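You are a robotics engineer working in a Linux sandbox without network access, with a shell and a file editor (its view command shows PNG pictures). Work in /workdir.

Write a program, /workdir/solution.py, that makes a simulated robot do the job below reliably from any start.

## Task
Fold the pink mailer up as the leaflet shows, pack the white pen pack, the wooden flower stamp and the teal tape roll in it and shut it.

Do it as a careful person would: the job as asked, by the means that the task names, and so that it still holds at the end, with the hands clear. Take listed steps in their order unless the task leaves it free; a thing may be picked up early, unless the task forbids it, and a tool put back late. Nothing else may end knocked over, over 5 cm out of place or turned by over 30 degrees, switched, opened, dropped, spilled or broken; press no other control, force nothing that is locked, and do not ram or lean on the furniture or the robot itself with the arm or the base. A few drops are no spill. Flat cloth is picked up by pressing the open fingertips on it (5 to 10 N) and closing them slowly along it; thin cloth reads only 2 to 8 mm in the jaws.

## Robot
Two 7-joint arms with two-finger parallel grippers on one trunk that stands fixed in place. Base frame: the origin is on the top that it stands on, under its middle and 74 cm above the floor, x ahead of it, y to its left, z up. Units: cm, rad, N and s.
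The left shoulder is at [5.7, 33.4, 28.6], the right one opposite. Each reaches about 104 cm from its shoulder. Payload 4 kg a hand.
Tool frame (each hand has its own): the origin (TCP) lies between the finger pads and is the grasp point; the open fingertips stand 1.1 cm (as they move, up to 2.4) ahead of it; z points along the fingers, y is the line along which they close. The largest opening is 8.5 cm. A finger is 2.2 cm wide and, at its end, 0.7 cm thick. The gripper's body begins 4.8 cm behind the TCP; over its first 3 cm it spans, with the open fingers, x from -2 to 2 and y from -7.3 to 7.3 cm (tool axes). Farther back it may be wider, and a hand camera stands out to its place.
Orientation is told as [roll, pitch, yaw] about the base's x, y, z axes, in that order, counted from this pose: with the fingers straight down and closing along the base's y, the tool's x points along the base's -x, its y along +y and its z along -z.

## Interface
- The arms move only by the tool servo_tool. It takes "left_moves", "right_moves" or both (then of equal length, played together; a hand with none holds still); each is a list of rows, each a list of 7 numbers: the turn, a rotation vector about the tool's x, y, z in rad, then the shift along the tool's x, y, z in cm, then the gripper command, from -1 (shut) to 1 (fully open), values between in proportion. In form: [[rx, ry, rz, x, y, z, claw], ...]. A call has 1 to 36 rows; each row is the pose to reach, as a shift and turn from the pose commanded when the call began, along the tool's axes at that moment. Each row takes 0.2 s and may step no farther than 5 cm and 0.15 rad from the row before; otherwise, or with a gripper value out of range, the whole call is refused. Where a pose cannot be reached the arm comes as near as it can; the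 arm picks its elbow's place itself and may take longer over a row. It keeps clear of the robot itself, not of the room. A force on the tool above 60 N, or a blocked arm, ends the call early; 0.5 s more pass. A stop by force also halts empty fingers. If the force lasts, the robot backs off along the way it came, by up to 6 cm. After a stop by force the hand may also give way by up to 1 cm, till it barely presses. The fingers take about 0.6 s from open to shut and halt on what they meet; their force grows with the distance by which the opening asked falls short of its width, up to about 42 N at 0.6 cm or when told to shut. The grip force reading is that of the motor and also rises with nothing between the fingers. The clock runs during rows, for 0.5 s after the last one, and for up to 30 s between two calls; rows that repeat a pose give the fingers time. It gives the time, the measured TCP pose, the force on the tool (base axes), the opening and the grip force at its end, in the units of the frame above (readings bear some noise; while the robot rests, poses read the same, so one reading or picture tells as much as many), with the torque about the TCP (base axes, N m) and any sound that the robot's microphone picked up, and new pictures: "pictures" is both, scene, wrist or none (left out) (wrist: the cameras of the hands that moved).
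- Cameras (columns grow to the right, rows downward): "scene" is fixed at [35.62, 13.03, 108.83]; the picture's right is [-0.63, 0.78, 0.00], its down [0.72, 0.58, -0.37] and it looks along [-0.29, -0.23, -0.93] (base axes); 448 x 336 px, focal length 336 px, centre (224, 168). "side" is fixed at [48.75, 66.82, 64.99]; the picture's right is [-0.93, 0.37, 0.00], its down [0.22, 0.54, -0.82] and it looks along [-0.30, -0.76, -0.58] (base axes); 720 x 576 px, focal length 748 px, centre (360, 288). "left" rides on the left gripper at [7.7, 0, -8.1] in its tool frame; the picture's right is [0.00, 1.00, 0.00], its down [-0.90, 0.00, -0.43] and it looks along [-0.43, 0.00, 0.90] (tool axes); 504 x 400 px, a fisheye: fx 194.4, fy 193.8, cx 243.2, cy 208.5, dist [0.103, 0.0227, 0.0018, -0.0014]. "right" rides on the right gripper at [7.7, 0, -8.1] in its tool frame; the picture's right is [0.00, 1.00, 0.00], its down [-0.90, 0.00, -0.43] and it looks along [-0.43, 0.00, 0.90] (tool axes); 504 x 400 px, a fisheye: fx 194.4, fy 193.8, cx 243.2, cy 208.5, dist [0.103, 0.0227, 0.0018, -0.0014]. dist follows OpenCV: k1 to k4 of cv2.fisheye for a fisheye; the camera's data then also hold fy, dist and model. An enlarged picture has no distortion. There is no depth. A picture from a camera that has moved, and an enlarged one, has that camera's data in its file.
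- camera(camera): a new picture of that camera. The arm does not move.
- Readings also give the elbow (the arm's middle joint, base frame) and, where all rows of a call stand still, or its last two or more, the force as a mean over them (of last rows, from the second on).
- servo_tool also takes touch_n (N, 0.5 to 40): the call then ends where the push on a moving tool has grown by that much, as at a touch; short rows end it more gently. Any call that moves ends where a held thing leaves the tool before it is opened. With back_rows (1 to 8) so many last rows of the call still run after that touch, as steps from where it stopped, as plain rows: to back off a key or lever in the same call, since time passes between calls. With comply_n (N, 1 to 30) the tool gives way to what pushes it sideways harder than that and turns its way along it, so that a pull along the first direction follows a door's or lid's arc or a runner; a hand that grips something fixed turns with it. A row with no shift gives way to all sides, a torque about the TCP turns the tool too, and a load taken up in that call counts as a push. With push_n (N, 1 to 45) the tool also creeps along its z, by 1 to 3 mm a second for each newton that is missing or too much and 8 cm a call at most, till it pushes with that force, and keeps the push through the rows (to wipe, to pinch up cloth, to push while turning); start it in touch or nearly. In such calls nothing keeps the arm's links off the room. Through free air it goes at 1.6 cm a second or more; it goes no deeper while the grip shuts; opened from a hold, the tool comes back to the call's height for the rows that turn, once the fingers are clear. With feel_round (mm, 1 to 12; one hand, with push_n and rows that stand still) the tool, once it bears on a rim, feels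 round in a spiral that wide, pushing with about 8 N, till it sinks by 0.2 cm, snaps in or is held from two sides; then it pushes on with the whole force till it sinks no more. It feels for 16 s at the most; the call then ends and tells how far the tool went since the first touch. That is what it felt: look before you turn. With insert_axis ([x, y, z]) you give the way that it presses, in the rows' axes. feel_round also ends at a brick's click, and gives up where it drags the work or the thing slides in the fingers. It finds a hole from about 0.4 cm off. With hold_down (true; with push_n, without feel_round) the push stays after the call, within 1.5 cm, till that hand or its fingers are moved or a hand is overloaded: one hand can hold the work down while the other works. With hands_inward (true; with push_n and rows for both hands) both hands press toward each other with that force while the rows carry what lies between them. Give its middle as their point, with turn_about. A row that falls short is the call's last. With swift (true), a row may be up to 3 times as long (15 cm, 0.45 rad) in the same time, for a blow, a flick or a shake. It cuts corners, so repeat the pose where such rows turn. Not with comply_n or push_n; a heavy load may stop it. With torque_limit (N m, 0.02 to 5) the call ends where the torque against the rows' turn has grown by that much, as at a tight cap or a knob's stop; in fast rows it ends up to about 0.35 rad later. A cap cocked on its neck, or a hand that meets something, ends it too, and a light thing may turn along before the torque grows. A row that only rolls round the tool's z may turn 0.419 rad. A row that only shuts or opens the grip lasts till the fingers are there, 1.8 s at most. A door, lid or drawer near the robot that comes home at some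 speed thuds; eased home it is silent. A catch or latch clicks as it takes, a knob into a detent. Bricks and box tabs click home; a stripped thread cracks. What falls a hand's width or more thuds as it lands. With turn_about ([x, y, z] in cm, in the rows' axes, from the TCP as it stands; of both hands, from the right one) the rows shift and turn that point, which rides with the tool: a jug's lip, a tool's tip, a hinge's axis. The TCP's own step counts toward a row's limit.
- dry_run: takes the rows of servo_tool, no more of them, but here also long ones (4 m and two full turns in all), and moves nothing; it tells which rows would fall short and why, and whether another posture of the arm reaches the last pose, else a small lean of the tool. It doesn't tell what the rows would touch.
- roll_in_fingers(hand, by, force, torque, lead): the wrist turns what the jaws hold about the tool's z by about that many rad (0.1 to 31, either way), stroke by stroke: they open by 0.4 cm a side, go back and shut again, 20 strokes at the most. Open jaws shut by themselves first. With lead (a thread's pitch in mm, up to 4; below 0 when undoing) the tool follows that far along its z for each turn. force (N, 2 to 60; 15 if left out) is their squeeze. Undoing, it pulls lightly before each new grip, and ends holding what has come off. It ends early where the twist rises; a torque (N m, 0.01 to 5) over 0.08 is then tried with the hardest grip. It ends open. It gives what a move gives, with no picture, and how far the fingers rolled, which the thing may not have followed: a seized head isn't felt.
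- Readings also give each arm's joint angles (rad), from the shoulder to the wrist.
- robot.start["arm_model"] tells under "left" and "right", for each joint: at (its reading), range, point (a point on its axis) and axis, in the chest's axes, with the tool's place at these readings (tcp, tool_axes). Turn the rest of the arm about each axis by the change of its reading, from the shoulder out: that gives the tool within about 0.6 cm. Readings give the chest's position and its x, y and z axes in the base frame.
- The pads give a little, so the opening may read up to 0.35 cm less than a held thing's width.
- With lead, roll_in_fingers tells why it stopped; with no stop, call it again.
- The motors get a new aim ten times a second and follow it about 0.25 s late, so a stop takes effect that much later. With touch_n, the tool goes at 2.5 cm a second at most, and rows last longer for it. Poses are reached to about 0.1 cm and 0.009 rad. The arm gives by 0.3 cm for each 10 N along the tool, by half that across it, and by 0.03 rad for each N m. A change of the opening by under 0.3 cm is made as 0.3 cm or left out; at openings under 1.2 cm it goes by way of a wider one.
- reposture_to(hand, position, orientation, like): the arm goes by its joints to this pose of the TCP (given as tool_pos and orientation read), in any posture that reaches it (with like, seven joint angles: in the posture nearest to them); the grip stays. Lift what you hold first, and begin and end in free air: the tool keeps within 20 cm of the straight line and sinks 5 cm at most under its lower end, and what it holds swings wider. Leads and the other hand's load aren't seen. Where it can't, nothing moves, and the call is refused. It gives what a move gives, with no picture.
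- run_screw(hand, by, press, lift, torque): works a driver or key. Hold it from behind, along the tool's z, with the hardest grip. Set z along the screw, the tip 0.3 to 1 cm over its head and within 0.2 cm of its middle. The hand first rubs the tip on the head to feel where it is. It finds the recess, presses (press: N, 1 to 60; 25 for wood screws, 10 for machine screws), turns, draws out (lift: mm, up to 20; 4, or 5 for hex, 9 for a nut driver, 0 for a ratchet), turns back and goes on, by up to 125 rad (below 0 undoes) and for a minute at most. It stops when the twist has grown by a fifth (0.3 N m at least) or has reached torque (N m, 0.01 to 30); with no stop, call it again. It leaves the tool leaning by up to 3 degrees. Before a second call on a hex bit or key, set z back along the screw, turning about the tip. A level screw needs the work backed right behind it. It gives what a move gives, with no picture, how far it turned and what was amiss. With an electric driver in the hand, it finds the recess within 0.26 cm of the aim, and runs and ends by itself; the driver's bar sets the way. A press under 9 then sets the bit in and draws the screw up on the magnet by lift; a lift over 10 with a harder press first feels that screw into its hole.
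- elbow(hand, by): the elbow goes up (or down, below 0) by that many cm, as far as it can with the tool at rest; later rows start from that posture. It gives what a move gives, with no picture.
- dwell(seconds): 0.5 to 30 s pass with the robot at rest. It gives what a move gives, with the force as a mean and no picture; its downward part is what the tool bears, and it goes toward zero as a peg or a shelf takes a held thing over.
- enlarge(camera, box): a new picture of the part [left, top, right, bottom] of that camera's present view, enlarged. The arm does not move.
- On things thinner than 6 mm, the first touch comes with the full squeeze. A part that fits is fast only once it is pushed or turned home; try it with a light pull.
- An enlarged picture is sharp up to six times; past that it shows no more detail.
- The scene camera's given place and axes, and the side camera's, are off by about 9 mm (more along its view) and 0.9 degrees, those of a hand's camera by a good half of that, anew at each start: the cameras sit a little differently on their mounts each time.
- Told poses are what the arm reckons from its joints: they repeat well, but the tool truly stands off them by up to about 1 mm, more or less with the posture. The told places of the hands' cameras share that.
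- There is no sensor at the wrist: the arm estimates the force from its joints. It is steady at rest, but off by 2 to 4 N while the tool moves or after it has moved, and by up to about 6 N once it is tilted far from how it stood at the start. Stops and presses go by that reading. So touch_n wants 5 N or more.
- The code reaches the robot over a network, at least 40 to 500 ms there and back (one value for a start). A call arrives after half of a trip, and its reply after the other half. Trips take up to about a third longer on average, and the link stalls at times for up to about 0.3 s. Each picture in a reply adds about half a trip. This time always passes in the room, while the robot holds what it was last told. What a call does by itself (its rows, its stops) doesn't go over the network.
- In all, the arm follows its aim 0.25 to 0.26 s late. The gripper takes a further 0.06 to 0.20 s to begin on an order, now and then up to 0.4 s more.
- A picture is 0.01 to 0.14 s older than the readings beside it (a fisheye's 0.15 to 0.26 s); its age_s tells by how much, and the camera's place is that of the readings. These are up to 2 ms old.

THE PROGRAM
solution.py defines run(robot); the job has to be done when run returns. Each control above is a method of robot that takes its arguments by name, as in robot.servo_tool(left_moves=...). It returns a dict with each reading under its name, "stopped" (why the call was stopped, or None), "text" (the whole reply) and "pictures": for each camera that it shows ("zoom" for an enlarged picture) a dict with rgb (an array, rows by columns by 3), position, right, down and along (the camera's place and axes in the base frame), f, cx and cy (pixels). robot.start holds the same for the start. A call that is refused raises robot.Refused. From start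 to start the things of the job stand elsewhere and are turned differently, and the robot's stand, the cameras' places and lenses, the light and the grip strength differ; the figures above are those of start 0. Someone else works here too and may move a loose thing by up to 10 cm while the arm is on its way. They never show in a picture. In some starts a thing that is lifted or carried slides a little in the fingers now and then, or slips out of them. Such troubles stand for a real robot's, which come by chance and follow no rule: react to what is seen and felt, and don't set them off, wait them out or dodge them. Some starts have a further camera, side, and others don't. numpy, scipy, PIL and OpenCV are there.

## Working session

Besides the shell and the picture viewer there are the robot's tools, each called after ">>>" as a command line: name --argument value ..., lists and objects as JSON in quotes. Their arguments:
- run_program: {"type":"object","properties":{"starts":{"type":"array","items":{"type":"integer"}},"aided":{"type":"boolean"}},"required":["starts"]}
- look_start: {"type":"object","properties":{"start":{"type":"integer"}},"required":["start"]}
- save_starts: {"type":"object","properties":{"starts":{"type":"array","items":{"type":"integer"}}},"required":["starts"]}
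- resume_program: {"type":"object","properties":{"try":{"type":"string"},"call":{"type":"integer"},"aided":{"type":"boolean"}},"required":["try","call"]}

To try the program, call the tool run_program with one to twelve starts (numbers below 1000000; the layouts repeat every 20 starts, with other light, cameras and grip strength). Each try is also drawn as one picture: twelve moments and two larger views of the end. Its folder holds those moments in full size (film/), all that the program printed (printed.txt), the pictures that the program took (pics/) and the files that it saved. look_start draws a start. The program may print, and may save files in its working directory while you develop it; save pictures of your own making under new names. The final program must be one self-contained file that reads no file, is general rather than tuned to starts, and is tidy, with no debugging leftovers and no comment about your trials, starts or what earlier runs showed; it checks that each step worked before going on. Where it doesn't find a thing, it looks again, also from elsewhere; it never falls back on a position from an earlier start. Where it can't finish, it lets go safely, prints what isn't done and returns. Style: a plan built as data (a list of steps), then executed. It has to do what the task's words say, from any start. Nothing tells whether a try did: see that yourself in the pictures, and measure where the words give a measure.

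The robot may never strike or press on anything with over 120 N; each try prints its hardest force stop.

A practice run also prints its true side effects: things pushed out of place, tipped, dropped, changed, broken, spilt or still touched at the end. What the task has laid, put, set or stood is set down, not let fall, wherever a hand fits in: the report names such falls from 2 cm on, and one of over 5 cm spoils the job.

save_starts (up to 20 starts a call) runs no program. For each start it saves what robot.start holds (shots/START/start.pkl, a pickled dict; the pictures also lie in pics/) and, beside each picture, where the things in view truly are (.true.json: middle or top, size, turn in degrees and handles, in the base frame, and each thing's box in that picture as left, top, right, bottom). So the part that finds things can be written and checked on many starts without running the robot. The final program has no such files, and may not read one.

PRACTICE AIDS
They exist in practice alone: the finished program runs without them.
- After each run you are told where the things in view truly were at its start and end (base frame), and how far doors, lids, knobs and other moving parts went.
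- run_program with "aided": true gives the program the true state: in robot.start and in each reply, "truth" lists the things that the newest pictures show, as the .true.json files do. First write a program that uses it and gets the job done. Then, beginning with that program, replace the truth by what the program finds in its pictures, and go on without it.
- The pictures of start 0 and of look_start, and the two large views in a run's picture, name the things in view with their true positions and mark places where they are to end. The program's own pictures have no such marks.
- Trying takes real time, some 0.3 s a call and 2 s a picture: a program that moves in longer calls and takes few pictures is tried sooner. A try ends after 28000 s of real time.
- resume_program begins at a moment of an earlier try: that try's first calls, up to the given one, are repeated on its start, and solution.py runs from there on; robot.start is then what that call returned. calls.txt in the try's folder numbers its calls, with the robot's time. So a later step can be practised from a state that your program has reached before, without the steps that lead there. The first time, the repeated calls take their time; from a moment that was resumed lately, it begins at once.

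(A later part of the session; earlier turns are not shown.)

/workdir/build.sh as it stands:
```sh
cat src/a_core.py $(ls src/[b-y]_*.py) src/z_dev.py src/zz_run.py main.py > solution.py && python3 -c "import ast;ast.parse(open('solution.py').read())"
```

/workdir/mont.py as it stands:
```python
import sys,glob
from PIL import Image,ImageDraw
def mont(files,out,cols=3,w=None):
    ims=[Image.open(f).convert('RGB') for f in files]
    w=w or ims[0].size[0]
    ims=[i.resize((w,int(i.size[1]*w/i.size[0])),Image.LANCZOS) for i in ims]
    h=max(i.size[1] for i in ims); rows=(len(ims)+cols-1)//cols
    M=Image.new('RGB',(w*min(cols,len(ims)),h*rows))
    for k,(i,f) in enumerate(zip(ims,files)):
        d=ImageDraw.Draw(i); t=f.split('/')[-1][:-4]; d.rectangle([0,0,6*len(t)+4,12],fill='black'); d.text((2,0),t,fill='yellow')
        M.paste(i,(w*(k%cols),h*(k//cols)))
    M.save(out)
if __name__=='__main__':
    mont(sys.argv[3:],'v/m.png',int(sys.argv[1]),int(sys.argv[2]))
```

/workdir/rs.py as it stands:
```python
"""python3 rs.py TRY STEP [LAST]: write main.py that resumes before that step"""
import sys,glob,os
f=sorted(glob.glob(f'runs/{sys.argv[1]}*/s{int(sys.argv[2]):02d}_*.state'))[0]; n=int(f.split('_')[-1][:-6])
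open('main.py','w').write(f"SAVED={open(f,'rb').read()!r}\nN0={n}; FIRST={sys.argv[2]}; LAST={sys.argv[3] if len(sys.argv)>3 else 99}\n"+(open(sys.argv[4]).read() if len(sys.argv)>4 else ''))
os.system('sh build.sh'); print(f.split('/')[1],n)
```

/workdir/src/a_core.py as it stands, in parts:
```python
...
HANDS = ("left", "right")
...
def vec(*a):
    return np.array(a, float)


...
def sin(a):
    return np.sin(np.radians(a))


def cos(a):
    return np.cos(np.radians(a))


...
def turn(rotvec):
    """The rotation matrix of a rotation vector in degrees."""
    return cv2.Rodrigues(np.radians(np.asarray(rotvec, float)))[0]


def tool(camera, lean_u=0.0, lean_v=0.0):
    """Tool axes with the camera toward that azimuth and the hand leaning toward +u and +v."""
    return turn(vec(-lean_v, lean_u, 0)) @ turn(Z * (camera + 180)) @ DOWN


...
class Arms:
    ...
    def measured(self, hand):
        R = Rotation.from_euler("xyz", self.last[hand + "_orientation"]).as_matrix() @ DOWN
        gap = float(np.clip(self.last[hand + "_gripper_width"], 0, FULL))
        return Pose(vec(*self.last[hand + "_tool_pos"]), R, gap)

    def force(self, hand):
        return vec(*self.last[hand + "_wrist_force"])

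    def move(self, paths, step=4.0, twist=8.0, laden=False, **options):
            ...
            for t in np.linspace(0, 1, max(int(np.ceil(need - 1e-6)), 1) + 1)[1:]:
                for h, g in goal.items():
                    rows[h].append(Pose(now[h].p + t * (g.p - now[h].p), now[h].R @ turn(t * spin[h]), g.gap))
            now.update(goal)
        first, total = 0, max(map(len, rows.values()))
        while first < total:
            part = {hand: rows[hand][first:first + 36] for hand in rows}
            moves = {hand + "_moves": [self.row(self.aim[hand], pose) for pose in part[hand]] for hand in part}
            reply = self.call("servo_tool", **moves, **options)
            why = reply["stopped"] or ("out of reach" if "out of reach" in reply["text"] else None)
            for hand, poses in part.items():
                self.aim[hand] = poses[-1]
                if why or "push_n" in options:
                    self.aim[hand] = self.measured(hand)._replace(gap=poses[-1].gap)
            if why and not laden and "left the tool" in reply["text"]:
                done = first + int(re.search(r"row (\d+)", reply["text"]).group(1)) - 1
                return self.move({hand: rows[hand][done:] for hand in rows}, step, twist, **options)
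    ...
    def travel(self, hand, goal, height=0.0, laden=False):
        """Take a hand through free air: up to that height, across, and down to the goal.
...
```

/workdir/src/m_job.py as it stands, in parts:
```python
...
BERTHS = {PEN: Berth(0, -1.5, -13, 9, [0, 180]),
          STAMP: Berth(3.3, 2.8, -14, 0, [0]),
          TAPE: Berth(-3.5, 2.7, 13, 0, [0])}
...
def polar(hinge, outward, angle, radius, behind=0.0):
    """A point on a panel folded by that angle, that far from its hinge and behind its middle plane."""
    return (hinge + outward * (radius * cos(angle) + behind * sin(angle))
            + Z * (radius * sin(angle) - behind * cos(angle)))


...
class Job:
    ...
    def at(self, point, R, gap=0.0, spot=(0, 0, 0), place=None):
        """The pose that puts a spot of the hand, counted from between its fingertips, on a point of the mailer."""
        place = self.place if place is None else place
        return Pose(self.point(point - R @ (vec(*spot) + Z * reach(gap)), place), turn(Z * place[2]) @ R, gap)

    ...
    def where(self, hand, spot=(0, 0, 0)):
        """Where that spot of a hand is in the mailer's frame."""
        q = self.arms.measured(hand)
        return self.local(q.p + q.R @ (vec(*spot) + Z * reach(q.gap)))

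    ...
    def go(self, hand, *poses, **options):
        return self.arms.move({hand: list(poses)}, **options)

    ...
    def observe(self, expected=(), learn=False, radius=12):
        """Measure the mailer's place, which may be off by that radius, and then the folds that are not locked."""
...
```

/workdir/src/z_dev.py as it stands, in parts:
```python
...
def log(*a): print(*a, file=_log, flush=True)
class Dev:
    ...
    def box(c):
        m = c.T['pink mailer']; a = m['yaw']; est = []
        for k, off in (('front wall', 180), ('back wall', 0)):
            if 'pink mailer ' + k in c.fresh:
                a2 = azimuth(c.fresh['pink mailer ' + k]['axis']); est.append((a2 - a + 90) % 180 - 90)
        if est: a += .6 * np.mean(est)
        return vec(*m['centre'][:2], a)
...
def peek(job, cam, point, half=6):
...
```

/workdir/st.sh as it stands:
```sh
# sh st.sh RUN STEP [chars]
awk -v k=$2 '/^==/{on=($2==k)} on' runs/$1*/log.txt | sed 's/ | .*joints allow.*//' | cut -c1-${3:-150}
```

```bash
cd /workdir && sh st.sh 068_start8147 21 200; sh st.sh 068_start8147 22 200; cat > e10.py <<'EOF'
def main(j):
    j.arms.aim = {h: j.arms.measured(h) for h in HANDS}
    j.observe({'lid': 0, 'flap': 49, ('wing', 1): 90, ('wing', -1): 90})
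    log('truth', Dev.box(), {k[12:]: round(v['now'], 1) for k, v in Dev.seen.items() if 'now' in v})
    for th in BERTHS:
        b = Dev.box(); t = Dev.T[th.name]; log(th.name, turn(-Z * b[2]) @ (t['centre'] - vec(*b[:2], th.size[2] / 2)))
    log('hands', j.where('left'), j.where('right'), j.arms.force('right'))
    def cap(lid, flap, radius, gap=5.0, off=0.0):
        R, normal = tool(180, 10, min(0, 34 - lid)), vec(0, cos(lid + flap), sin(lid + flap))
        off += 0.15 + 1.1 * abs(normal @ R[:, 0]) + 0.7 * max(0, normal @ R[:, 1])
        point = polar(polar(vec(1.8, 5.15, 7.48), Y, 90 + lid, 10.02), Y, 90 + lid + flap, radius, off)
        return j.at(point, R, gap, (0, -gap / 2, 0))
    j.arms.travel("left", cap(0, 50, 5.4, 7.5, 3), 27)
    for p in [(0, 50, 5.2, 7.5), (3, 70, 5, 7.5), (8, 90, 4.7, 7.5), (12, 94, 4.7, 7.5), (15, 97, 4.6, 6.7), (18, 100, 4.6, 5.8), (28, 110, 4.5), (38, 116, 4.4), (46, 116, 4.4), (54, 113, 4.3), (59, 111, 4.2)]:
        log(p); j.go('left', cap(*p), step=1, pictures='both')
        peek(j, 'side', (0, 2, 10), 16)
EOF
python3 rs.py 068_start8147 22 22 e10.py
```

```text
== 21 crease the flap #432 512s
#434 517s L(4.5,5.3,21.8|6.1) F(1,-0,0) d(0.2,0.0,-0|0) bw=89 row- rwt-
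#435 518s L(4.5,5.3,21.7|0.3) F(1,0,1) d(0.2,0.0,-0|0) l-
#436 521s L(4.5,7.4,18.2|0.3) F(5,1,4) d(0.2,0.0,-0|0) bw=85 l=-27 tf=89
#437 524s L(4.5,7.4,18.2|0.3) F(4,1,4) R(-9.7,-0.2,7.3|7.3) F(-0,2,30) d(0.2,0.0,-0|0) 
#438 525s L(4.5,1.3,20.0|0.3) F(1,3,-1) d(0.2,0.0,-0|0) bw=90 tf=51 l-
#439 526s L(4.5,1.3,20.1|2.5) F(2,3,-1) d(0.2,0.0,-0|0) bw=91 l=-2 tf=48
#440 528s L(4.5,-0.0,25.3|0.0) F(1,-0,-1) d(0.2,0.0,-0|0) 
  see#444 n=460 1.3s err(-0.01,-0.25,0.6) l=1~0/-2 tf=48~0/48
== 22 shut the lid #444 528s
#446 536s L(1.9,-1.9,9.6|5.2) F(-1,3,1) d(0.2,-0.1,-0|0) llw=89 l=55 rwt=86 tf=115 bw-
#447 538s L(1.8,-3.3,9.4|5.0) F(0,-0,-1) d(0.2,-0.2,-1|0) fw=89 l=64 tf=107 >> stopped in row 3 (left hand): the held thing left the tool; the commanded pose is now the measured one
#448 539s L(1.7,-5.7,6.9|5.0) F(-3,-1,2) d(0.2,-0.2,-1|0) l=90 rfe=90 tf=89 rlw-
#449 544s L(1.7,-5.6,6.9|5.0) F(-2,-2,2) R(-9.6,-0.3,7.3|7.3) F(-0,2,28) d(0.2,-0.2,-1|0) 
#450 545s L(1.7,-5.7,8.4|5.0) F(-0,0,-1) d(0.2,-0.2,-1|0) 
#451 546s L(1.7,-5.7,17.4|5.0) F(-1,-1,-2) d(0.2,-0.2,-1|0) bw=91 rfe-
#452 548s R(-9.6,-0.2,8.8|7.0) F(-1,1,0) d(0.2,-0.2,-1|0)  >> stopped in row 1 (right hand): the held thing left the tool; the commanded pose is now the measured one
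#453 548s R(-9.5,-0.2,9.8|7.0) F(-1,2,-1) d(0.2,-0.2,-1|0) 
#454 550s L(17.5,-10.4,20.0|5.0) F(-1,1,-1) d(0.2,-0.2,-1|0) rlw=90 rwt-
#455 551s R(-27.2,-11.6,18.5|7.0) F(1,-0,2) d(0.2,-0.2,-1|0) rbe=90 rfe=90 riw=93 row=90 rwt=86 bw- lbe- liw- llw- low-
  see#459 n=484 1.0s err(0.10,-0.07,0.2) l=99~1/90
068_start8147 444
```

>>> resume_program --try "067_start8147" --call 510 --aided true

```text
start 8147: the program ran to its end; ended at 659 s after 30 calls; force stops 0; side effects: mailer lid is still touched; mailer left side is still touched; mailer left roll is still touched; picture: runs/069_start8147/film.png
truly, at the start (base frame, cm): pink mailer middle [22.4, -19.7, 0.2], turned 72.0 degrees; white pen pack middle [9.0, 14.7, 1.8], turned 95.0 degrees; pink mailer inside top [22.0, -19.5, 0.3], turned 72.0 degrees; wooden flower stamp middle [21.9, 14.0, 1.8], turned -175.0 degrees; teal tape roll middle [29.3, 18.2, 1.7], turned 95.0 degrees; pink mailer front wall middle [30.7, -22.3, 0.2], turned to -0.0 degrees (shut 90.0, open 0.0); pink mailer left front ear middle [27.2, -33.0, 0.2], turned to -0.0 degrees (shut 90.0, open 0.0); pink mailer right front ear middle [34.0, -11.5, 0.2], turned to -0.0 degrees (shut 90.0, open 0.0); pink mailer right inner wall middle [28.6, 0.2, 0.2], turned to 0.0 degrees (shut 90.0, open 0.0); pink mailer right wall top middle [27.5, -3.5, 0.2], turned to 0.0 degrees (shut 90.0, open 0.0); order board middle [17.0, 15.5, 0.5], turned 95.0 degrees; pink mailer left outer wall middle [18.4, -32.1, 0.2], turned to -0.0 degrees (shut 90.0, open 0.0); pink mailer right outer wall middle [26.3, -7.3, 0.2], turned to -0.0 degrees (shut 90.0, open 0.0); pink mailer left wall top middle [17.2, -35.9, 0.2], turned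 to 0.0 degrees (shut 90.0, open 0.0); pink mailer left inner wall middle [16.1, -39.6, 0.2], turned to 0.0 degrees (shut 90.0, open 0.0)
truly, at the end (base frame, cm): pink mailer middle [30.7, -5.9, 0.2], turned 101.0 degrees; white pen pack middle [33.1, -5.7, 1.2], turned -167.0 degrees; pink mailer inside top [30.3, -5.9, 0.3], turned 101.0 degrees; wooden flower stamp middle [28.0, -3.1, 1.2], turned -164.0 degrees; teal tape roll middle [29.0, -10.1, 1.1], turned 82.0 degrees; pink mailer left wall top middle [32.4, -14.7, 7.4], turned to 94.9 degrees (shut 90.0, open 0.0); pink mailer left lid wing middle [32.6, -13.9, 6.0], turned to 88.7 degrees (shut 90.0, open 0.0); pink mailer lid middle [30.5, -5.9, 8.6], turned to 75.3 degrees (shut 90.0, open 0.0); pink mailer left outer wall middle [32.4, -15.0, 3.8], turned to 89.7 degrees (shut 90.0, open 0.0); pink mailer left inner wall middle [32.3, -14.4, 3.8], turned to 84.9 degrees (shut 90.0, open 0.0); pink mailer left front ear middle [35.2, -14.2, 3.6], turned to 89.5 degrees (shut 90.0, open 0.0); pink mailer right wall top middle [29.0, 3.0, 7.5], turned to 84.6 degrees (shut 90.0, open 0.0); pink mailer back wall middle [25.7, -6.8, 3.8], turned to 91.0 degrees (shut 90.0, open 0.0); pink mailer right lid wing middle [29.5, 2.3, 6.0], turned to 89.0 degrees (shut 90.0, open 0.0); pink mailer tuck flap middle [36.5, -4.7, 6.8], turned to 80.3 degrees (shut 90.0, open 0.0); pink mailer right inner wall middle [29.0, 2.6, 4.0], turned to 94.8 degrees (shut 90.0, open 0.0)
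truly, parts that move: pink mailer front wall turns from 90 (shut) to 0 (open) degrees: -0 at the start, -6.4 to 90.5 on the way, 90.3 at the end; pink mailer left front ear turns from 90 (shut) to 0 (open) degrees: -0 at the start, -0.1 to 158.7 on the way, 89.5 at the end; pink mailer right front ear turns from 90 (shut) to 0 (open) degrees: -0 at the start, -0 to 159.3 on the way, 89.5 at the end; pink mailer right inner wall turns from 90 (shut) to 0 (open) degrees: 0 at the start, 0 to 109.7 on the way, 94.8 at the end; pink mailer right wall top turns from 90 (shut) to 0 (open) degrees: 0 at the start, 0 to 88.4 on the way, 84.6 at the end; pink mailer left outer wall turns from 90 (shut) to 0 (open) degrees: -0 at the start, -0 to 90.4 on the way, 89.7 at the end; pink mailer right outer wall turns from 90 (shut) to 0 (open) degrees: -0 at the start, -0.1 to 90.4 on the way, 89.7 at the end; pink mailer left wall top turns from 90 (shut) to 0 (open) degrees: 0 at the start, -0.1 to 99.2 on the way, 94.9 at the end
```

```bash
cd /workdir && cut -c1-260 runs/069_start8147/log.txt; ls runs/069_start8147/pics | grep png | tr '\n' ' '
```

```text
  see#450 n=112 2.3s err(-5.08,-0.88,-6.9) POSE! llw=90~1/84 rlw=90~4/89 l=59~0/24 tf=47~1/81
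truth [ 30.6   -5.9  100.98] {'left wall top': 93.6, 'left lid wing': 84.4, 'left outer wall': 89.6, 'left inner wall': 85.8, 'left front ear': 89.5, 'lid': 24.1, 'front wall': 90.3, 'tuck flap': 80.9, 'back wall': 90.1, 'right lid wing': 88.8, 'right wall top
white pen pack [-0.26 -2.39  0.35]
wooden flower stamp [3.26 2.12 0.3 ]
teal tape roll [-3.8   2.47  0.3 ]
hands [18.23 -7.88 20.02] [-9.05 -6.62  7.39] [-2.2 -1.1 29.1]
(0, 50, 5.2, 7.5)
#452 646s L(1.8,5.4,21.3|7.5) F(0,0,1) d(0.5,-5.1,7|0) bw=90 fw=90 liw=86 llw=84 low=90 lwt=94 l=24 riw=95 rlw=89 rwt=85 tf=81
(3, 70, 5, 7.5)
#455 647s L(1.8,3.8,19.4|7.5) F(-0,-1,1) d(0.5,-5.1,7|0) lfe=90 riw-
(8, 90, 4.7, 7.5)
#457 649s L(1.8,2.8,17.1|7.5) F(1,-0,2) d(0.5,-5.1,7|0) 
(12, 94, 4.7, 7.5)
#459 650s L(1.8,2.2,16.3|7.5) F(0,2,1) d(0.5,-5.1,7|0) 
(15, 97, 4.6, 6.7)
#461 651s L(1.8,1.5,15.7|6.7) F(-0,1,0) d(0.5,-5.1,7|0) 
(18, 100, 4.6, 5.8)
#463 653s L(1.8,0.7,15.1|5.8) F(0,1,-0) d(0.5,-5.1,7|0) 
(28, 110, 4.5)
#465 654s L(1.6,-0.2,13.4|5.1) F(-1,4,7) d(0.5,-5.2,7|0) liw=85 llw=85 lwt=95 l=25
(38, 116, 4.4)
#467 655s L(1.9,-0.8,11.7|5.0) F(1,2,2) d(0.5,-5.2,7|0) bw=91 llw=88 l=42 tf=80
(46, 116, 4.4)
#469 656s L(1.9,-1.3,11.0|5.0) F(1,3,4) d(0.5,-5.2,7|0) l=56 riw=95 fw-
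(54, 113, 4.3)
#471 657s L(1.8,-1.9,10.2|5.1) F(-0,-1,4) d(0.5,-5.2,7|0) llw=89 l=68
(59, 111, 4.2)
#473 658s L(1.8,-2.2,9.7|5.1) F(-1,1,3) d(0.5,-5.2,7|0) fw=90 l=75 lfe-
real 90.76008486747742
556_right.png 557_scene.png 558_side.png 559_zoom.png 560_zoom.png 561_left.png 562_right.png 564_left.png 564_scene.png 565_side.png 566_zoom.png 567_left.png 567_scene.png 568_zoom.png 569_left.png 569_scene.png 570_zoom.png 571_left.png 571_scene.png 572_zoom.png 573_left.png 573_scene.png 574_zoom.png 575_left.png 575_scene.png 576_zoom.png 577_left.png 577_scene.png 578_zoom.png 579_left.png 579_scene.png 580_zoom.png 581_left.png 581_scene.png 582_zoom.png 583_left.png 583_scene.png 584_zoom.png 585_left.png 585_scene.png 586_zoom.png 
```

```bash
cd /workdir && sed -n '440,510p' runs/067_start8147/calls.txt | tr '\n' ';' | sed 's/servo_tool/S/g'
```

```text
440 549.3 s S;441 553.8 s reposture_to;442 555.4 s S;443 556.5 s S;444 556.6 s enlarge;445 556.7 s enlarge;446 556.8 s camera;447 556.9 s camera;448 558.6 s S;449 560.0 s S;450 560.1 s enlarge;451 560.2 s enlarge;452 560.3 s camera;453 560.4 s camera;454 563.0 s S;455 566.8 s S;456 571.4 s dwell;457 574.7 s S;458 574.8 s enlarge;459 574.9 s enlarge;460 575.0 s camera;461 575.2 s camera;462 578.7 s S;463 579.7 s S;464 581.0 s S;465 583.8 s S;466 586.4 s dwell;467 587.5 s S;468 588.9 s S;469 590.5 s S;470 590.5 s enlarge;471 590.7 s enlarge;472 590.8 s camera;473 590.9 s camera;474 594.4 s S;475 599.8 s S;476 600.7 s S;477 602.8 s S;478 603.8 s S;479 606.1 s S;480 610.7 s dwell;481 612.6 s S;482 613.8 s S;483 614.5 s S;484 615.3 s S;485 616.7 s S;486 618.4 s S;487 618.5 s enlarge;488 618.6 s enlarge;489 618.7 s camera;490 618.8 s camera;491 621.0 s S;492 625.7 s reposture_to;493 626.6 s S;494 628.8 s reposture_to;495 628.9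 s enlarge;496 629.0 s enlarge;497 629.1 s camera;498 629.2 s camera;499 633.8 s S;500 634.9 s S;501 635.0 s enlarge;502 635.1 s enlarge;503 635.2 s camera;504 635.3 s camera;505 637.6 s S;506 639.0 s S;507 639.0 s enlarge;508 639.1 s enlarge;509 639.2 s camera;510 639.4 s camera;
```

>>> resume_program --try "067_start8147" --call 473 --aided true

```text
start 8147: the program ran to its end; ended at 614 s after 31 calls; force stops 0; side effects: mailer lid is still touched; mailer flap is still touched; mailer left side is still touched; picture: runs/070_start8147/film.png
truly, at the start (base frame, cm): pink mailer middle [22.4, -19.7, 0.2], turned 72.0 degrees; white pen pack middle [9.0, 14.7, 1.8], turned 95.0 degrees; pink mailer inside top [22.0, -19.5, 0.3], turned 72.0 degrees; wooden flower stamp middle [21.9, 14.0, 1.8], turned -175.0 degrees; teal tape roll middle [29.3, 18.2, 1.7], turned 95.0 degrees; pink mailer front wall middle [30.7, -22.3, 0.2], turned to -0.0 degrees (shut 90.0, open 0.0); pink mailer left front ear middle [27.2, -33.0, 0.2], turned to -0.0 degrees (shut 90.0, open 0.0); pink mailer right front ear middle [34.0, -11.5, 0.2], turned to -0.0 degrees (shut 90.0, open 0.0); pink mailer right inner wall middle [28.6, 0.2, 0.2], turned to 0.0 degrees (shut 90.0, open 0.0); pink mailer right wall top middle [27.5, -3.5, 0.2], turned to 0.0 degrees (shut 90.0, open 0.0); order board middle [17.0, 15.5, 0.5], turned 95.0 degrees; pink mailer left outer wall middle [18.4, -32.1, 0.2], turned to -0.0 degrees (shut 90.0, open 0.0); pink mailer right outer wall middle [26.3, -7.3, 0.2], turned to -0.0 degrees (shut 90.0, open 0.0); pink mailer left wall top middle [17.2, -35.9, 0.2], turned to 0.0 degrees (shut 90.0, open 0.0); pink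 mailer left inner wall middle [16.1, -39.6, 0.2], turned to 0.0 degrees (shut 90.0, open 0.0)
truly, at the end (base frame, cm): pink mailer middle [28.6, -6.8, 0.3], turned 91.0 degrees; white pen pack middle [30.7, -6.9, 1.2], turned -180.0 degrees; pink mailer inside top [28.2, -6.8, 0.4], turned 91.0 degrees; wooden flower stamp middle [26.2, -3.3, 1.4], turned -180.0 degrees; teal tape roll middle [26.1, -10.3, 1.3], turned 79.0 degrees; pink mailer tuck flap middle [28.6, -6.8, 13.7], turned to 141.2 degrees (shut 90.0, open 0.0); pink mailer left wall top middle [28.9, -15.7, 7.5], turned to 95.2 degrees (shut 90.0, open 0.0); pink mailer lid middle [25.7, -6.8, 12.3], turned to 20.9 degrees (shut 90.0, open 0.0); pink mailer left outer wall middle [28.8, -16.1, 4.0], turned to 90.1 degrees (shut 90.0, open 0.0); pink mailer left inner wall middle [28.8, -15.4, 4.0], turned to 84.3 degrees (shut 90.0, open 0.0); pink mailer left front ear middle [31.6, -15.7, 3.7], turned to 89.6 degrees (shut 90.0, open 0.0); pink mailer left lid wing middle [28.3, -15.3, 11.1], turned to 84.1 degrees (shut 90.0, open 0.0); pink mailer right lid wing middle [28.1, 1.5, 11.1], turned to 89.0 degrees (shut 90.0, open 0.0); pink mailer right wall top middle [28.7, 2.2, 7.6], turned to 85.6 degrees (shut 90.0, open 0.0); pink mailer back wall middle [23.6, -6.8, 4.1], turned to 91.1 degrees (shut 90.0, open 0.0); pink mailer front wall middle [33.8, -6.7, 3.8], turned to 90.3 degrees (shut 90.0, open 0.0)
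truly, parts that move: pink mailer front wall turns from 90 (shut) to 0 (open) degrees: -0 at the start, -6.4 to 90.5 on the way, 90.3 at the end; pink mailer left front ear turns from 90 (shut) to 0 (open) degrees: -0 at the start, -0.1 to 158.7 on the way, 89.6 at the end; pink mailer right front ear turns from 90 (shut) to 0 (open) degrees: -0 at the start, -0 to 159.3 on the way, 89.5 at the end; pink mailer right inner wall turns from 90 (shut) to 0 (open) degrees: 0 at the start, 0 to 109.7 on the way, 93.8 at the end; pink mailer right wall top turns from 90 (shut) to 0 (open) degrees: 0 at the start, 0 to 88.4 on the way, 85.6 at the end; pink mailer left outer wall turns from 90 (shut) to 0 (open) degrees: -0 at the start, -0 to 90.4 on the way, 90.1 at the end; pink mailer right outer wall turns from 90 (shut) to 0 (open) degrees: -0 at the start, -0.1 to 90.4 on the way, 89.6 at the end; pink mailer left wall top turns from 90 (shut) to 0 (open) degrees: 0 at the start, -0.1 to 99.2 on the way, 95.2 at the end
```

```bash
cd /workdir && cut -c1-400 runs/070_start8147/log.txt; ls runs/070_start8147/pics | grep png | tr '\n' ' '
```

```text
  see#450 n=458 3.1s err(-0.03,-0.25,0.2) llw=84~1/83 rlw=88~0/89 l=-4~0/-8 tf=48~0/49
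truth [ 26.    -7.8  103.94] {'left wall top': 92.8, 'left outer wall': 89.9, 'left inner wall': 86.6, 'left lid wing': 83.4, 'left front ear': 89.5, 'tuck flap': 48.9, 'front wall': 90.4, 'lid': -7.5, 'back wall': 90.8, 'right lid wing': 89.1, 'right wall top': 85.7, 'right inner wall': 93.8}
white pen pack [-0.17 -1.92  0.35]
wooden flower stamp [3.32 2.58 0.3 ]
teal tape roll [-3.59  2.54  0.3 ]
hands [ 4.69 -0.07 25.41] [-9.62 -0.42  7.3 ] [-1.  -1.5 29. ]
(0, 50, 5.2, 7.5)
#452 598s L(1.8,5.4,21.3|7.5) F(-0,1,1) d(0.2,-0.1,-0|0) bw=91 fw=90 liw=87 llw=83 low=90 lwt=93 l=-5 riw=94 rlw=89 rwt=86 tf=56
(3, 70, 5, 7.5)
#455 600s L(1.8,3.8,19.4|7.5) F(-1,1,3) d(0.2,-0.1,-0|0) lfe=90 tf=73 l- riw-
(8, 90, 4.7, 7.5)
#457 601s L(1.8,2.8,17.1|7.6) F(-0,-1,3) d(0.2,-0.1,-0|0) l=3 tf=92
(12, 94, 4.7, 7.5)
#459 602s L(1.8,2.1,16.4|7.6) F(-1,-1,3) d(0.2,-0.1,-0|0) l=7 tf=95
(15, 97, 4.6, 6.7)
#461 603s L(1.8,1.5,15.8|6.8) F(1,1,2) d(0.2,-0.1,-0|0) l=10 tf=98
(18, 100, 4.6, 5.8)
#463 605s L(1.8,0.7,15.1|5.8) F(-2,0,1) d(0.2,-0.1,-0|0) l=12 tf=102
(28, 110, 4.5)
#465 606s L(1.7,0.1,13.5|5.2) F(1,5,8) d(0.2,-0.1,-0|0) liw=85 lwt=95 l=21 tf=111
(38, 116, 4.4)
#467 608s L(1.7,0.2,12.5|5.3) F(1,13,18) d(0.2,-0.2,-0|0) liw=84 tf=122
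(46, 116, 4.4)
EVENT #469 pen moved [0.8 0.2 0. ] to z 1.2 yaw -5 tilt 0 hand 13 off
EVENT #469 flower moved [1.  0.6 0. ] to z 1.2 yaw -5 tilt 0 hand 12 off
EVENT #469 tape moved [0.5 0.5 0. ] to z 1.1 yaw -4 tilt 0 hand 11 off
#469 609s L(1.9,-0.4,11.5|5.3) F(3,11,16) d(0.4,-1.1,-5|0) riw=94 tf=132
(54, 113, 4.3)
EVENT #471 pen moved [1.8 0.4 0. ] to z 1.2 yaw -9 tilt 0 hand 12 off
EVENT #471 flower moved [2.3 1.1 0. ] to z 1.2 yaw -9 tilt 0 hand 11 off
EVENT #471 tape moved [1.1 1.  0. ] to z 1.1 yaw -9 tilt 0 hand 10 off
#471 612s L(2.0,-1.6,10.5|5.0) F(0,-0,2) d(0.6,-2.8,-13|0) liw=85 llw=84 l=20 tf=140 riw- >> stopped in row 2 (right hand): the held thing left the tool; the commanded pose is now the measured one
#472 613s L(1.9,-1.6,10.4|5.1) F(4,3,9) d(0.6,-2.8,-13|0) l=21
(59, 111, 4.2)
#474 614s L(1.7,-1.6,10.5|5.3) F(4,10,21) d(0.6,-2.9,-13|2) liw=84 tf=141
real 70.84896945953369
518_right.png 519_scene.png 520_side.png 521_zoom.png 522_zoom.png 523_left.png 524_right.png 526_left.png 526_scene.png 527_side.png 528_zoom.png 529_left.png 529_scene.png 530_zoom.png 531_left.png 531_scene.png 532_zoom.png 533_left.png 533_scene.png 534_zoom.png 535_left.png 535_scene.png 536_zoom.png 537_left.png 537_scene.png 538_zoom.png 539_left.png 539_scene.png 540_zoom.png 541_left.png 541_scene.png 542_zoom.png 543_left.png 543_scene.png 544_zoom.png 545_left.png 545_scene.png 546_left.png 546_scene.png 547_zoom.png 548_left.png 548_scene.png 549_zoom.png 
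```

```bash
cd /workdir && python3 mont.py 2 700 runs/070_start8147/pics/{538,540,542}_zoom.png runs/070_start8147/pics/541_left.png; for d in runs/066_start* runs/068* runs/064*; do echo -n "${d#runs/} "; awk '/^==/{s=$2} s>=19&&s<=21&&/see#/' $d/log.txt | sed 's/.*err([^)]*)//' | tr '\n' ';'; echo; done; sh st.sh 068_start8147 19 200; sh st.sh 068_start8147 20 200
```

```text
066_start343 ; fw=90~0/90; llw=86~1/88;;; rlw=88~1/89; l=2~0/-1 tf=47~1/48;
066_start350 ; fw=90~0/90; llw=91~1/89;;; rlw=87~1/89; l=1~0/-1 tf=47~0/49;
066_start351 ; fw=90~0/90; POSE! llw=83~1/87; POSE!; POSE!; POSE! rlw=88~1/88; l=3~0/-2 tf=46~0/49;
066_start353 ; fw=90~0/90; llw=90~1/89;;; rlw=88~1/89; l=3~0/1 tf=48~1/50;
066_start354 ; fw=90~0/90; llw=86~1/88;;; rlw=92~1/90; l=2~0/0 tf=47~1/48;
066_start355 ; fw=90~0/90; llw=88~1/87;;; llw=92~1/87 rlw=88~1/90; l=1~0/-2 tf=48~1/50;
066_start356 ; POSE! fw=90~0/90; llw=86~1/88;; llw=84~4/88; llw=83~3/88 rlw=85~1/88; l=2~0/-1 tf=46~1/48;
066_start357 ; fw=90~0/90; POSE! llw=84~1/88; POSE!; llw=83~1/88; POSE! llw=83~1/88 rlw=85~1/87; POSE! l=4~0/1 tf=47~1/48;
066_start358  POSE!; fw=90~0/90; llw=87~1/89;;; rlw=88~1/89; l=1~0/-0 tf=48~1/49;
066_start359 ; fw=90~0/90; llw=87~1/89;;; rlw=87~1/89; l=2~0/0 tf=48~0/49;
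068_start343  POSE!; fw=90~0/90; llw=86~1/85;;; rlw=87~1/88; l=3~0/1 tf=48~0/48;
068_start8147 ; fw=90~0/90; llw=88~1/87;;; rlw=91~1/90; l=1~0/-2 tf=48~0/48;
064_start341 
064_start342 ; POSE! fw=90~0/90; POSE! llw=86~1/89;;; rlw=90~1/89; l=-2~0/-2 tf=49~1/49;
064_start343 ; fw=90~0/90; llw=81~1/84;;; rlw=88~1/87; POSE! l=-0~0/-6 tf=45~0/48;
064_start344 
064_start345 ; fw=90~0/90; llw=89~1/88;;; rlw=89~1/89; l=2~0/-0 tf=47~0/48;
064_start346 ; fw=90~0/90; POSE! llw=87~1/88;;; llw=83~1/87 rlw=93~1/87; l=2~0/-2 tf=45~1/48;
064_start347  POSE!; fw=90~0/90; POSE! llw=87~1/89; llw=84~2/89; llw=83~2/89; llw=82~2/89 rlw=86~1/88; llw=81~3/89 l=4~0/1 tf=46~1/48;
064_start348 ; fw=90~0/90; llw=86~1/90;;; rlw=90~1/90; l=2~0/-1 tf=47~0/49;
064_start349 ; POSE! fw=90~0/90; POSE! llw=88~1/87; llw=83~1/87; llw=80~1/87; llw=80~1/87 rlw=94~1/86; rlw=93~2/86 l=4~0/1 tf=46~1/48;
064_start352 ; fw=90~0/90; llw=86~1/88;;; rlw=89~1/89; l=1~0/-0 tf=49~1/49;
== 19 fold in the first wing #385 456s
#386 458s R(-23.0,-14.9,18.0|5.0) F(1,0,2) d(0.2,-0.0,0|0) 
  see#391 n=418 0.3s err(-0.08,-0.20,0.2)
#392 462s L(6.3,-5.1,3.8|3.2) F(0,1,1) d(0.2,-0.1,-0|0) bw=89 fw=90 liw=85 l=-3 low- lwt-
#393 463s L(6.3,-5.1,3.8|0.3) F(-0,-0,-0) d(0.2,0.1,0|0) liw=86
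#394 466s L(9.8,-4.2,3.8|0.3) F(-0,-0,-0) d(3.1,0.1,8|0) 
#395 467s L(6.3,-5.1,3.9|0.3) F(-1,-1,-0) d(0.2,0.1,-0|0) 
  see#399 n=346 0.2s err(-0.09,-0.25,-0.1) fw=90~0/90
#401 473s R(-4.4,2.5,13.2|0.0) F(-2,-2,1) d(0.2,-0.1,-1|0) llw=152 lwt=94 l=-4 rwt=87 bw- lfe-
#402 478s L(6.3,-5.3,3.9|0.3) F(2,0,1) R(-4.4,2.4,13.2|0.0) F(-1,-2,1) d(0.2,-0.1,-1|0) llw=151
#403 480s R(-14.0,-0.3,13.1|0.0) F(0,1,2) d(0.2,-0.1,0|0) bw=89 llw=87 low=90 l-
  see#407 n=387 1.0s err(-0.10,-0.27,0.1) llw=88~1/87
== 20 fold in the second wing #407 480s
#408 483s L(6.3,-5.3,4.0|3.2) F(1,-1,1) d(0.2,-0.2,-0|0) liw-
#409 485s L(6.9,-5.2,10.9|3.2) F(1,-1,-1) d(0.2,-0.2,-0|0) l=-3 bw-
#410 486s L(16.0,-7.9,13.9|2.9) F(-2,1,-1) d(0.2,-0.2,-0|0) lbe=90 lfe=90 liw=86 fw- rbe- riw-
#412 492s rep right 0.08 
  see#418 n=466 0.4s err(-0.01,-0.14,-0.1)
#419 497s R(-9.6,-0.3,7.4|7.0) F(-1,0,6) d(0.1,-0.0,0|0) bw=89 fw=90 rfe- row-
#420 498s R(-9.7,-0.3,7.4|7.2) F(1,2,29) d(0.1,-0.0,0|0) 
  see#424 n=431 0.3s err(-0.00,-0.17,0.0)
#426 505s L(4.3,2.4,13.2|0.0) F(1,-1,-2) d(0.2,-0.0,0|1) riw=93 rlw=155 bw- fw-
#427 510s L(4.3,2.5,13.2|0.0) F(1,-1,-1) R(-9.7,-0.3,7.3|7.3) F(-1,2,31) d(0.2,-0.0,0|1) 
#428 512s L(13.9,-0.3,13.1|0.0) F(-1,2,-1) d(0.2,-0.0,-0|0) fw=90 rlw=90 row=90 riw-
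  see#432 n=426 1.0s err(0.05,-0.16,0.3) rlw=91~1/90
```

View /workdir/v/m.png

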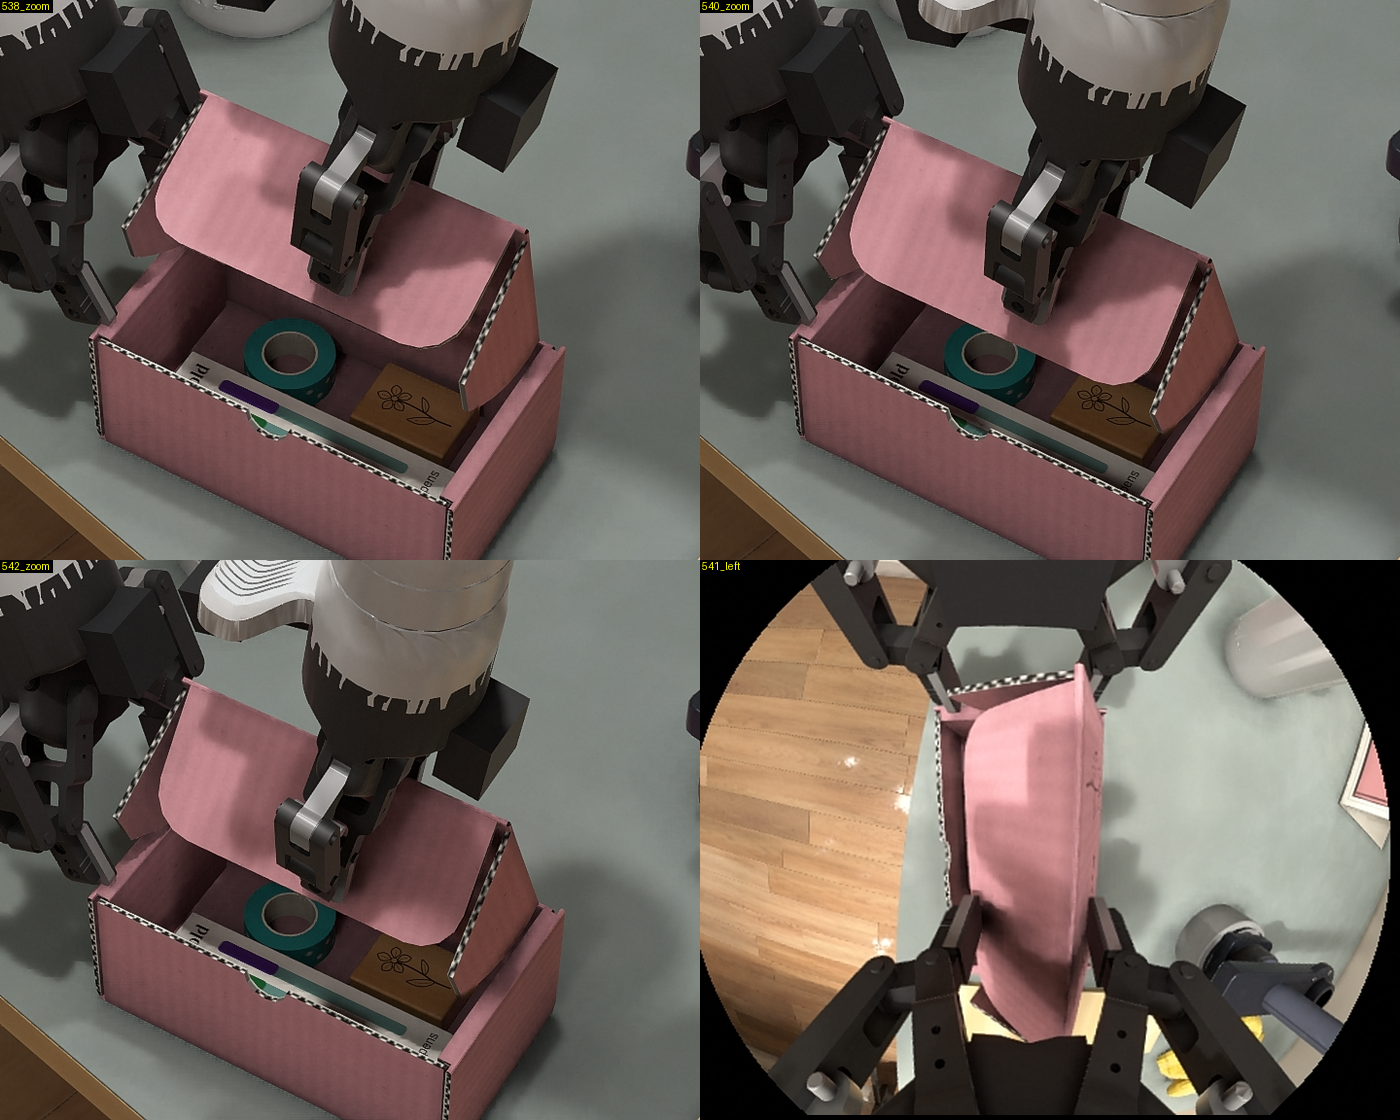

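```bash
cd /workdir && for r in 064_start343 068_start343 068_start8147; do echo "#### $r"; sh st.sh $r 3 170; grep -n -E ' l=-?[0-9]+( |$)| l-' runs/$r/log.txt | awk '{printf "%s ", $1; for(i=2;i<=NF;i++) if($i ~ /^(l=|l-$|bw=)/) printf "%s ", $i; printf "; "}'; echo; grep '^==' runs/$r/log.txt | awk '{printf "%s:%s ", $2, $(NF-1)}'; echo; done
```

```text
#### 064_start343
== 3 stand the back wall up #61 111s
#63 120s rep right 0.01 
  see#67 n=533 0.8s err(0.15,0.06,-0.1)
#68 125s R(1.0,-3.4,1.0|8.5) F(-1,-1,9) d(-0.1,0.1,0|0) bw=34
#69 126s R(1.0,-3.4,1.0|8.5) F(-1,-2,26) d(-0.1,0.1,0|0) 
  see#72 n=425 0.6s err(0.15,0.07,-0.1)
#74 132s L(-2.1,9.8,19.6|0.0) F(0,-0,0) d(-0.1,0.1,0|0) bw=76 l=6 tf=2
#75 135s L(0.0,5.3,5.6|0.0) F(0,1,2) d(-0.1,0.1,0|0) bw=100 tf-
#76 137s L(-0.1,1.2,3.0|0.0) F(5,13,17) d(-0.1,0.1,0|0) bw=146 lbe=-24 l=-18 rbe=-24
#77 143s L(-0.1,1.0,2.9|0.0) F(3,10,14) R(1.0,-3.5,1.0|8.5) F(-1,-3,25) d(-0.1,0.0,0|0) bw=148 lbe=-30 l=-21 rbe=-30
#78 148s L(21.9,10.5,15.7|0.0) F(1,-1,1) d(-0.1,0.0,0|0) bw=84 lbe=-13 l=-6 rbe=-13
#79 149s R(1.0,-3.3,2.7|8.5) F(-0,-1,-3) d(-0.1,0.0,0|0) 
#80 150s R(-2.0,-14.1,8.0|8.5) F(1,1,-2) d(-0.1,0.0,0|0) lbe-
#81 152s L(31.7,4.1,19.7|0.0) F(0,-0,0) d(-0.1,0.0,0|0) lbe=-13 rbe-
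#82 162s rep left 0.06 
  see#85 n=613 1.5s err(0.12,0.06,-0.0) fw=28~0/27 bw=81~0/84
35:#52 bw=54 l=3 ; 36:#53 l- ; 49:#74 bw=76 l=6 ; 51:#76 bw=146 l=-18 ; 52:#77 bw=148 l=-21 ; 53:#78 bw=84 l=-6 ; 68:#100 l- ; 78:#114 bw=73 l=-7 ; 85:#124 bw=76 l=-6 ; 86:#125 bw=85 l=-4 ; 92:#133 l=-5 ; 94:#137 l- ; 96:#139 bw=82 l=-5 ; 98:#141 l- ; 107:#150 l=-5 ; 121:#170 l- ; 132:#184 bw=89 l=-5 ; 133:#185 l- ; 153:#208 bw=89 l=-5 ; 179:#249 l=-7 ; 221:#314 l- ; 233:#339 bw=89 l=-7 ; 240:#348 l- ; 244:#354 bw=89 l=-7 ; 250:#363 l=-8 ; 251:#364 bw=89 l- ; 256:#370 l=-7 ; 259:#378 bw=89 l=-6 ; 262:#384 l=-4 ; 264:#386 bw=89 l=-3 ; 268:#392 bw=90 l- ; 269:#393 bw=85 l=-26 ; 271:#395 bw=91 l- ; 272:#396 l=-4 ; 273:#397 l=-6 ; 279:#402 l=20 ; 280:#403 l=24 ; 284:#404 l=51 ; 285:#405 l=72 ; 288:#407 l=70 ; 289:#408 l=71 ; 290:#409 bw=91 l=61 ; 306:#435 l=85 ; 307:#436 l=90 ; 
0:#0 1:#12 2:#29 3:#61 4:#85 5:#98 6:#105 7:#112 8:#129 9:#153 10:#168 11:#175 12:#182 13:#182 14:#207 15:#214 16:#256 17:#269 18:#309 19:#348 20:#367 21:#389 22:#400 END:END 
#### 068_start343
== 3 stand the back wall up #69 115s
#71 123s rep right 0.01 
  see#76 n=751 1.6s err(0.13,0.03,0.1)
#77 129s R(1.0,-3.3,1.0|8.5) F(-1,-2,9) d(-0.1,0.1,-0|0) bw=34
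#78 130s R(1.0,-3.3,1.0|8.5) F(-1,-3,26) d(-0.1,0.1,-0|0) 
  see#82 n=654 1.2s err(0.11,0.02,0.1)
#84 137s L(-2.1,9.9,19.6|0.0) F(-0,0,1) d(-0.1,0.1,-0|0) bw=76 l=6 tf=3
#85 140s L(-0.1,5.4,5.5|0.0) F(0,1,4) d(-0.1,0.1,-0|0) bw=99 l=17 tf-
#86 142s L(-0.1,1.2,3.0|0.0) F(5,12,16) d(-0.1,0.1,-0|0) bw=147 lbe=-26 l=-19 rbe=-26
#87 149s L(-0.1,1.1,2.8|0.0) F(3,9,14) R(1.0,-3.4,1.0|8.5) F(-1,-4,25) d(-0.2,0.1,-0|0) bw=148 fw=27 lbe=-31 l=-22 rbe=-31
#88 154s L(21.9,10.6,15.6|0.0) F(-1,-2,0) d(-0.2,0.1,-0|0) bw=86 lbe=-14 rbe=-14 l-
#89 154s R(1.0,-3.4,2.7|8.5) F(-0,-2,-3) d(-0.2,0.1,-0|0) 
#90 156s R(-2.1,-14.0,8.0|8.5) F(0,-0,-2) d(-0.2,0.1,-0|0) lbe-
#91 157s L(31.9,4.2,19.6|0.0) F(0,-1,1) d(-0.2,0.1,-0|0) lbe=-14 rbe-
#92 167s rep left 0.05 
  see#96 n=693 2.7s err(0.17,0.11,0.2) fw=28~0/27 bw=85~0/86
35:#59 bw=55 l=2 ; 36:#60 l- ; 49:#84 bw=76 l=6 ; 50:#85 bw=99 l=17 ; 51:#86 bw=147 l=-19 ; 52:#87 bw=148 l=-22 ; 53:#88 bw=86 l- ; 79:#130 bw=86 l=3 ; 83:#137 l=2 ; 87:#144 l- ; 89:#146 bw=83 l=2 ; 91:#148 l- ; 168:#266 l=-2 ; 170:#267 l=-5 ; 171:#268 l=-3 ; 213:#339 l- ; 225:#368 bw=89 l=-3 ; 232:#377 l- ; 236:#384 bw=89 l=-3 ; 241:#393 l=-4 ; 242:#394 l=-5 ; 243:#395 bw=89 l- ; 247:#401 l=-3 ; 254:#418 l=-4 ; 256:#420 l=-3 ; 260:#427 l- ; 261:#428 bw=86 l=-27 ; 263:#430 bw=90 l=3 ; 264:#431 l- ; 268:#438 l=48 ; 269:#439 l=54 ; 270:#440 l=91 ; 
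0:#0 1:#14 2:#34 3:#69 4:#96 5:#111 6:#119 7:#127 8:#135 9:#161 10:#178 11:#186 12:#194 13:#194 14:#219 15:#227 16:#274 17:#288 18:#333 19:#377 20:#399 21:#424 22:#436 END:END 
#### 068_start8147
== 3 stand the back wall up #70 103s
#72 110s rep right 0.01 
  see#77 n=724 1.5s err(0.12,-0.04,0.1)
#78 115s R(1.1,-3.4,1.0|8.5) F(-0,-1,12) d(-0.0,0.1,-0|0) bw=34
#79 116s R(1.0,-3.4,1.0|8.5) F(1,-1,25) d(-0.0,0.1,-0|0) 
  see#83 n=629 1.2s err(0.09,-0.04,0.2)
#85 122s L(-2.0,9.8,19.6|0.0) F(-1,1,-1) d(0.0,0.1,-0|0) bw=76 l=6 tf=2
#86 125s L(0.0,5.3,5.5|0.0) F(1,3,1) d(0.0,0.1,-0|0) bw=100 l=14 tf-
#87 127s L(-0.0,1.2,3.0|0.0) F(5,15,18) d(0.0,0.1,-0|0) bw=147 lbe=-25 l=-19 rbe=-25
#88 133s L(-0.1,1.1,2.8|0.0) F(3,12,15) R(1.0,-3.5,1.0|8.5) F(0,-2,25) d(0.0,0.1,-0|0) bw=148 lbe=-32 l=-21 rbe=-32
#89 138s L(22.0,10.6,15.7|0.0) F(-0,-0,0) d(0.0,0.1,-0|0) bw=86 lbe=-14 rbe=-14 l-
#90 139s R(1.0,-3.5,2.7|8.5) F(1,-0,-1) d(0.0,0.1,-0|0) 
#91 140s R(-2.0,-14.0,8.0|8.5) F(-0,1,0) d(0.0,0.1,-0|0) lbe-
#92 141s L(31.8,4.1,19.7|0.0) F(-0,2,0) d(0.0,0.1,-0|0) lbe=-14 rbe-
#93 151s rep left 0.06 
  see#97 n=794 2.8s err(0.16,-0.12,0.3) fw=28~0/28 bw=85~0/86
36:#60 bw=54 l=3 ; 37:#61 l- ; 50:#85 bw=76 l=6 ; 51:#86 bw=100 l=14 ; 52:#87 bw=147 l=-19 ; 53:#88 bw=148 l=-21 ; 54:#89 bw=86 l- ; 80:#131 bw=86 l=2 ; 86:#140 bw=84 l- ; 170:#267 l=-2 ; 172:#268 l=-5 ; 173:#269 l=-3 ; 191:#295 l- ; 195:#306 l=-3 ; 198:#314 bw=89 l- ; 206:#332 l=-3 ; 214:#341 l- ; 229:#376 bw=89 l=-3 ; 237:#385 l- ; 241:#392 bw=89 l=-3 ; 246:#401 l=-4 ; 248:#403 bw=89 l- ; 252:#409 l=-3 ; 265:#435 l- ; 266:#436 bw=85 l=-27 ; 268:#438 bw=90 l- ; 269:#439 bw=91 l=-2 ; 273:#446 l=55 ; 274:#447 l=64 ; 275:#448 l=90 ; 
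0:#0 1:#14 2:#35 3:#70 4:#97 5:#112 6:#120 7:#128 8:#136 9:#163 10:#180 11:#188 12:#196 13:#196 14:#222 15:#230 16:#275 17:#289 18:#341 19:#385 20:#407 21:#432 22:#444 END:END 
```

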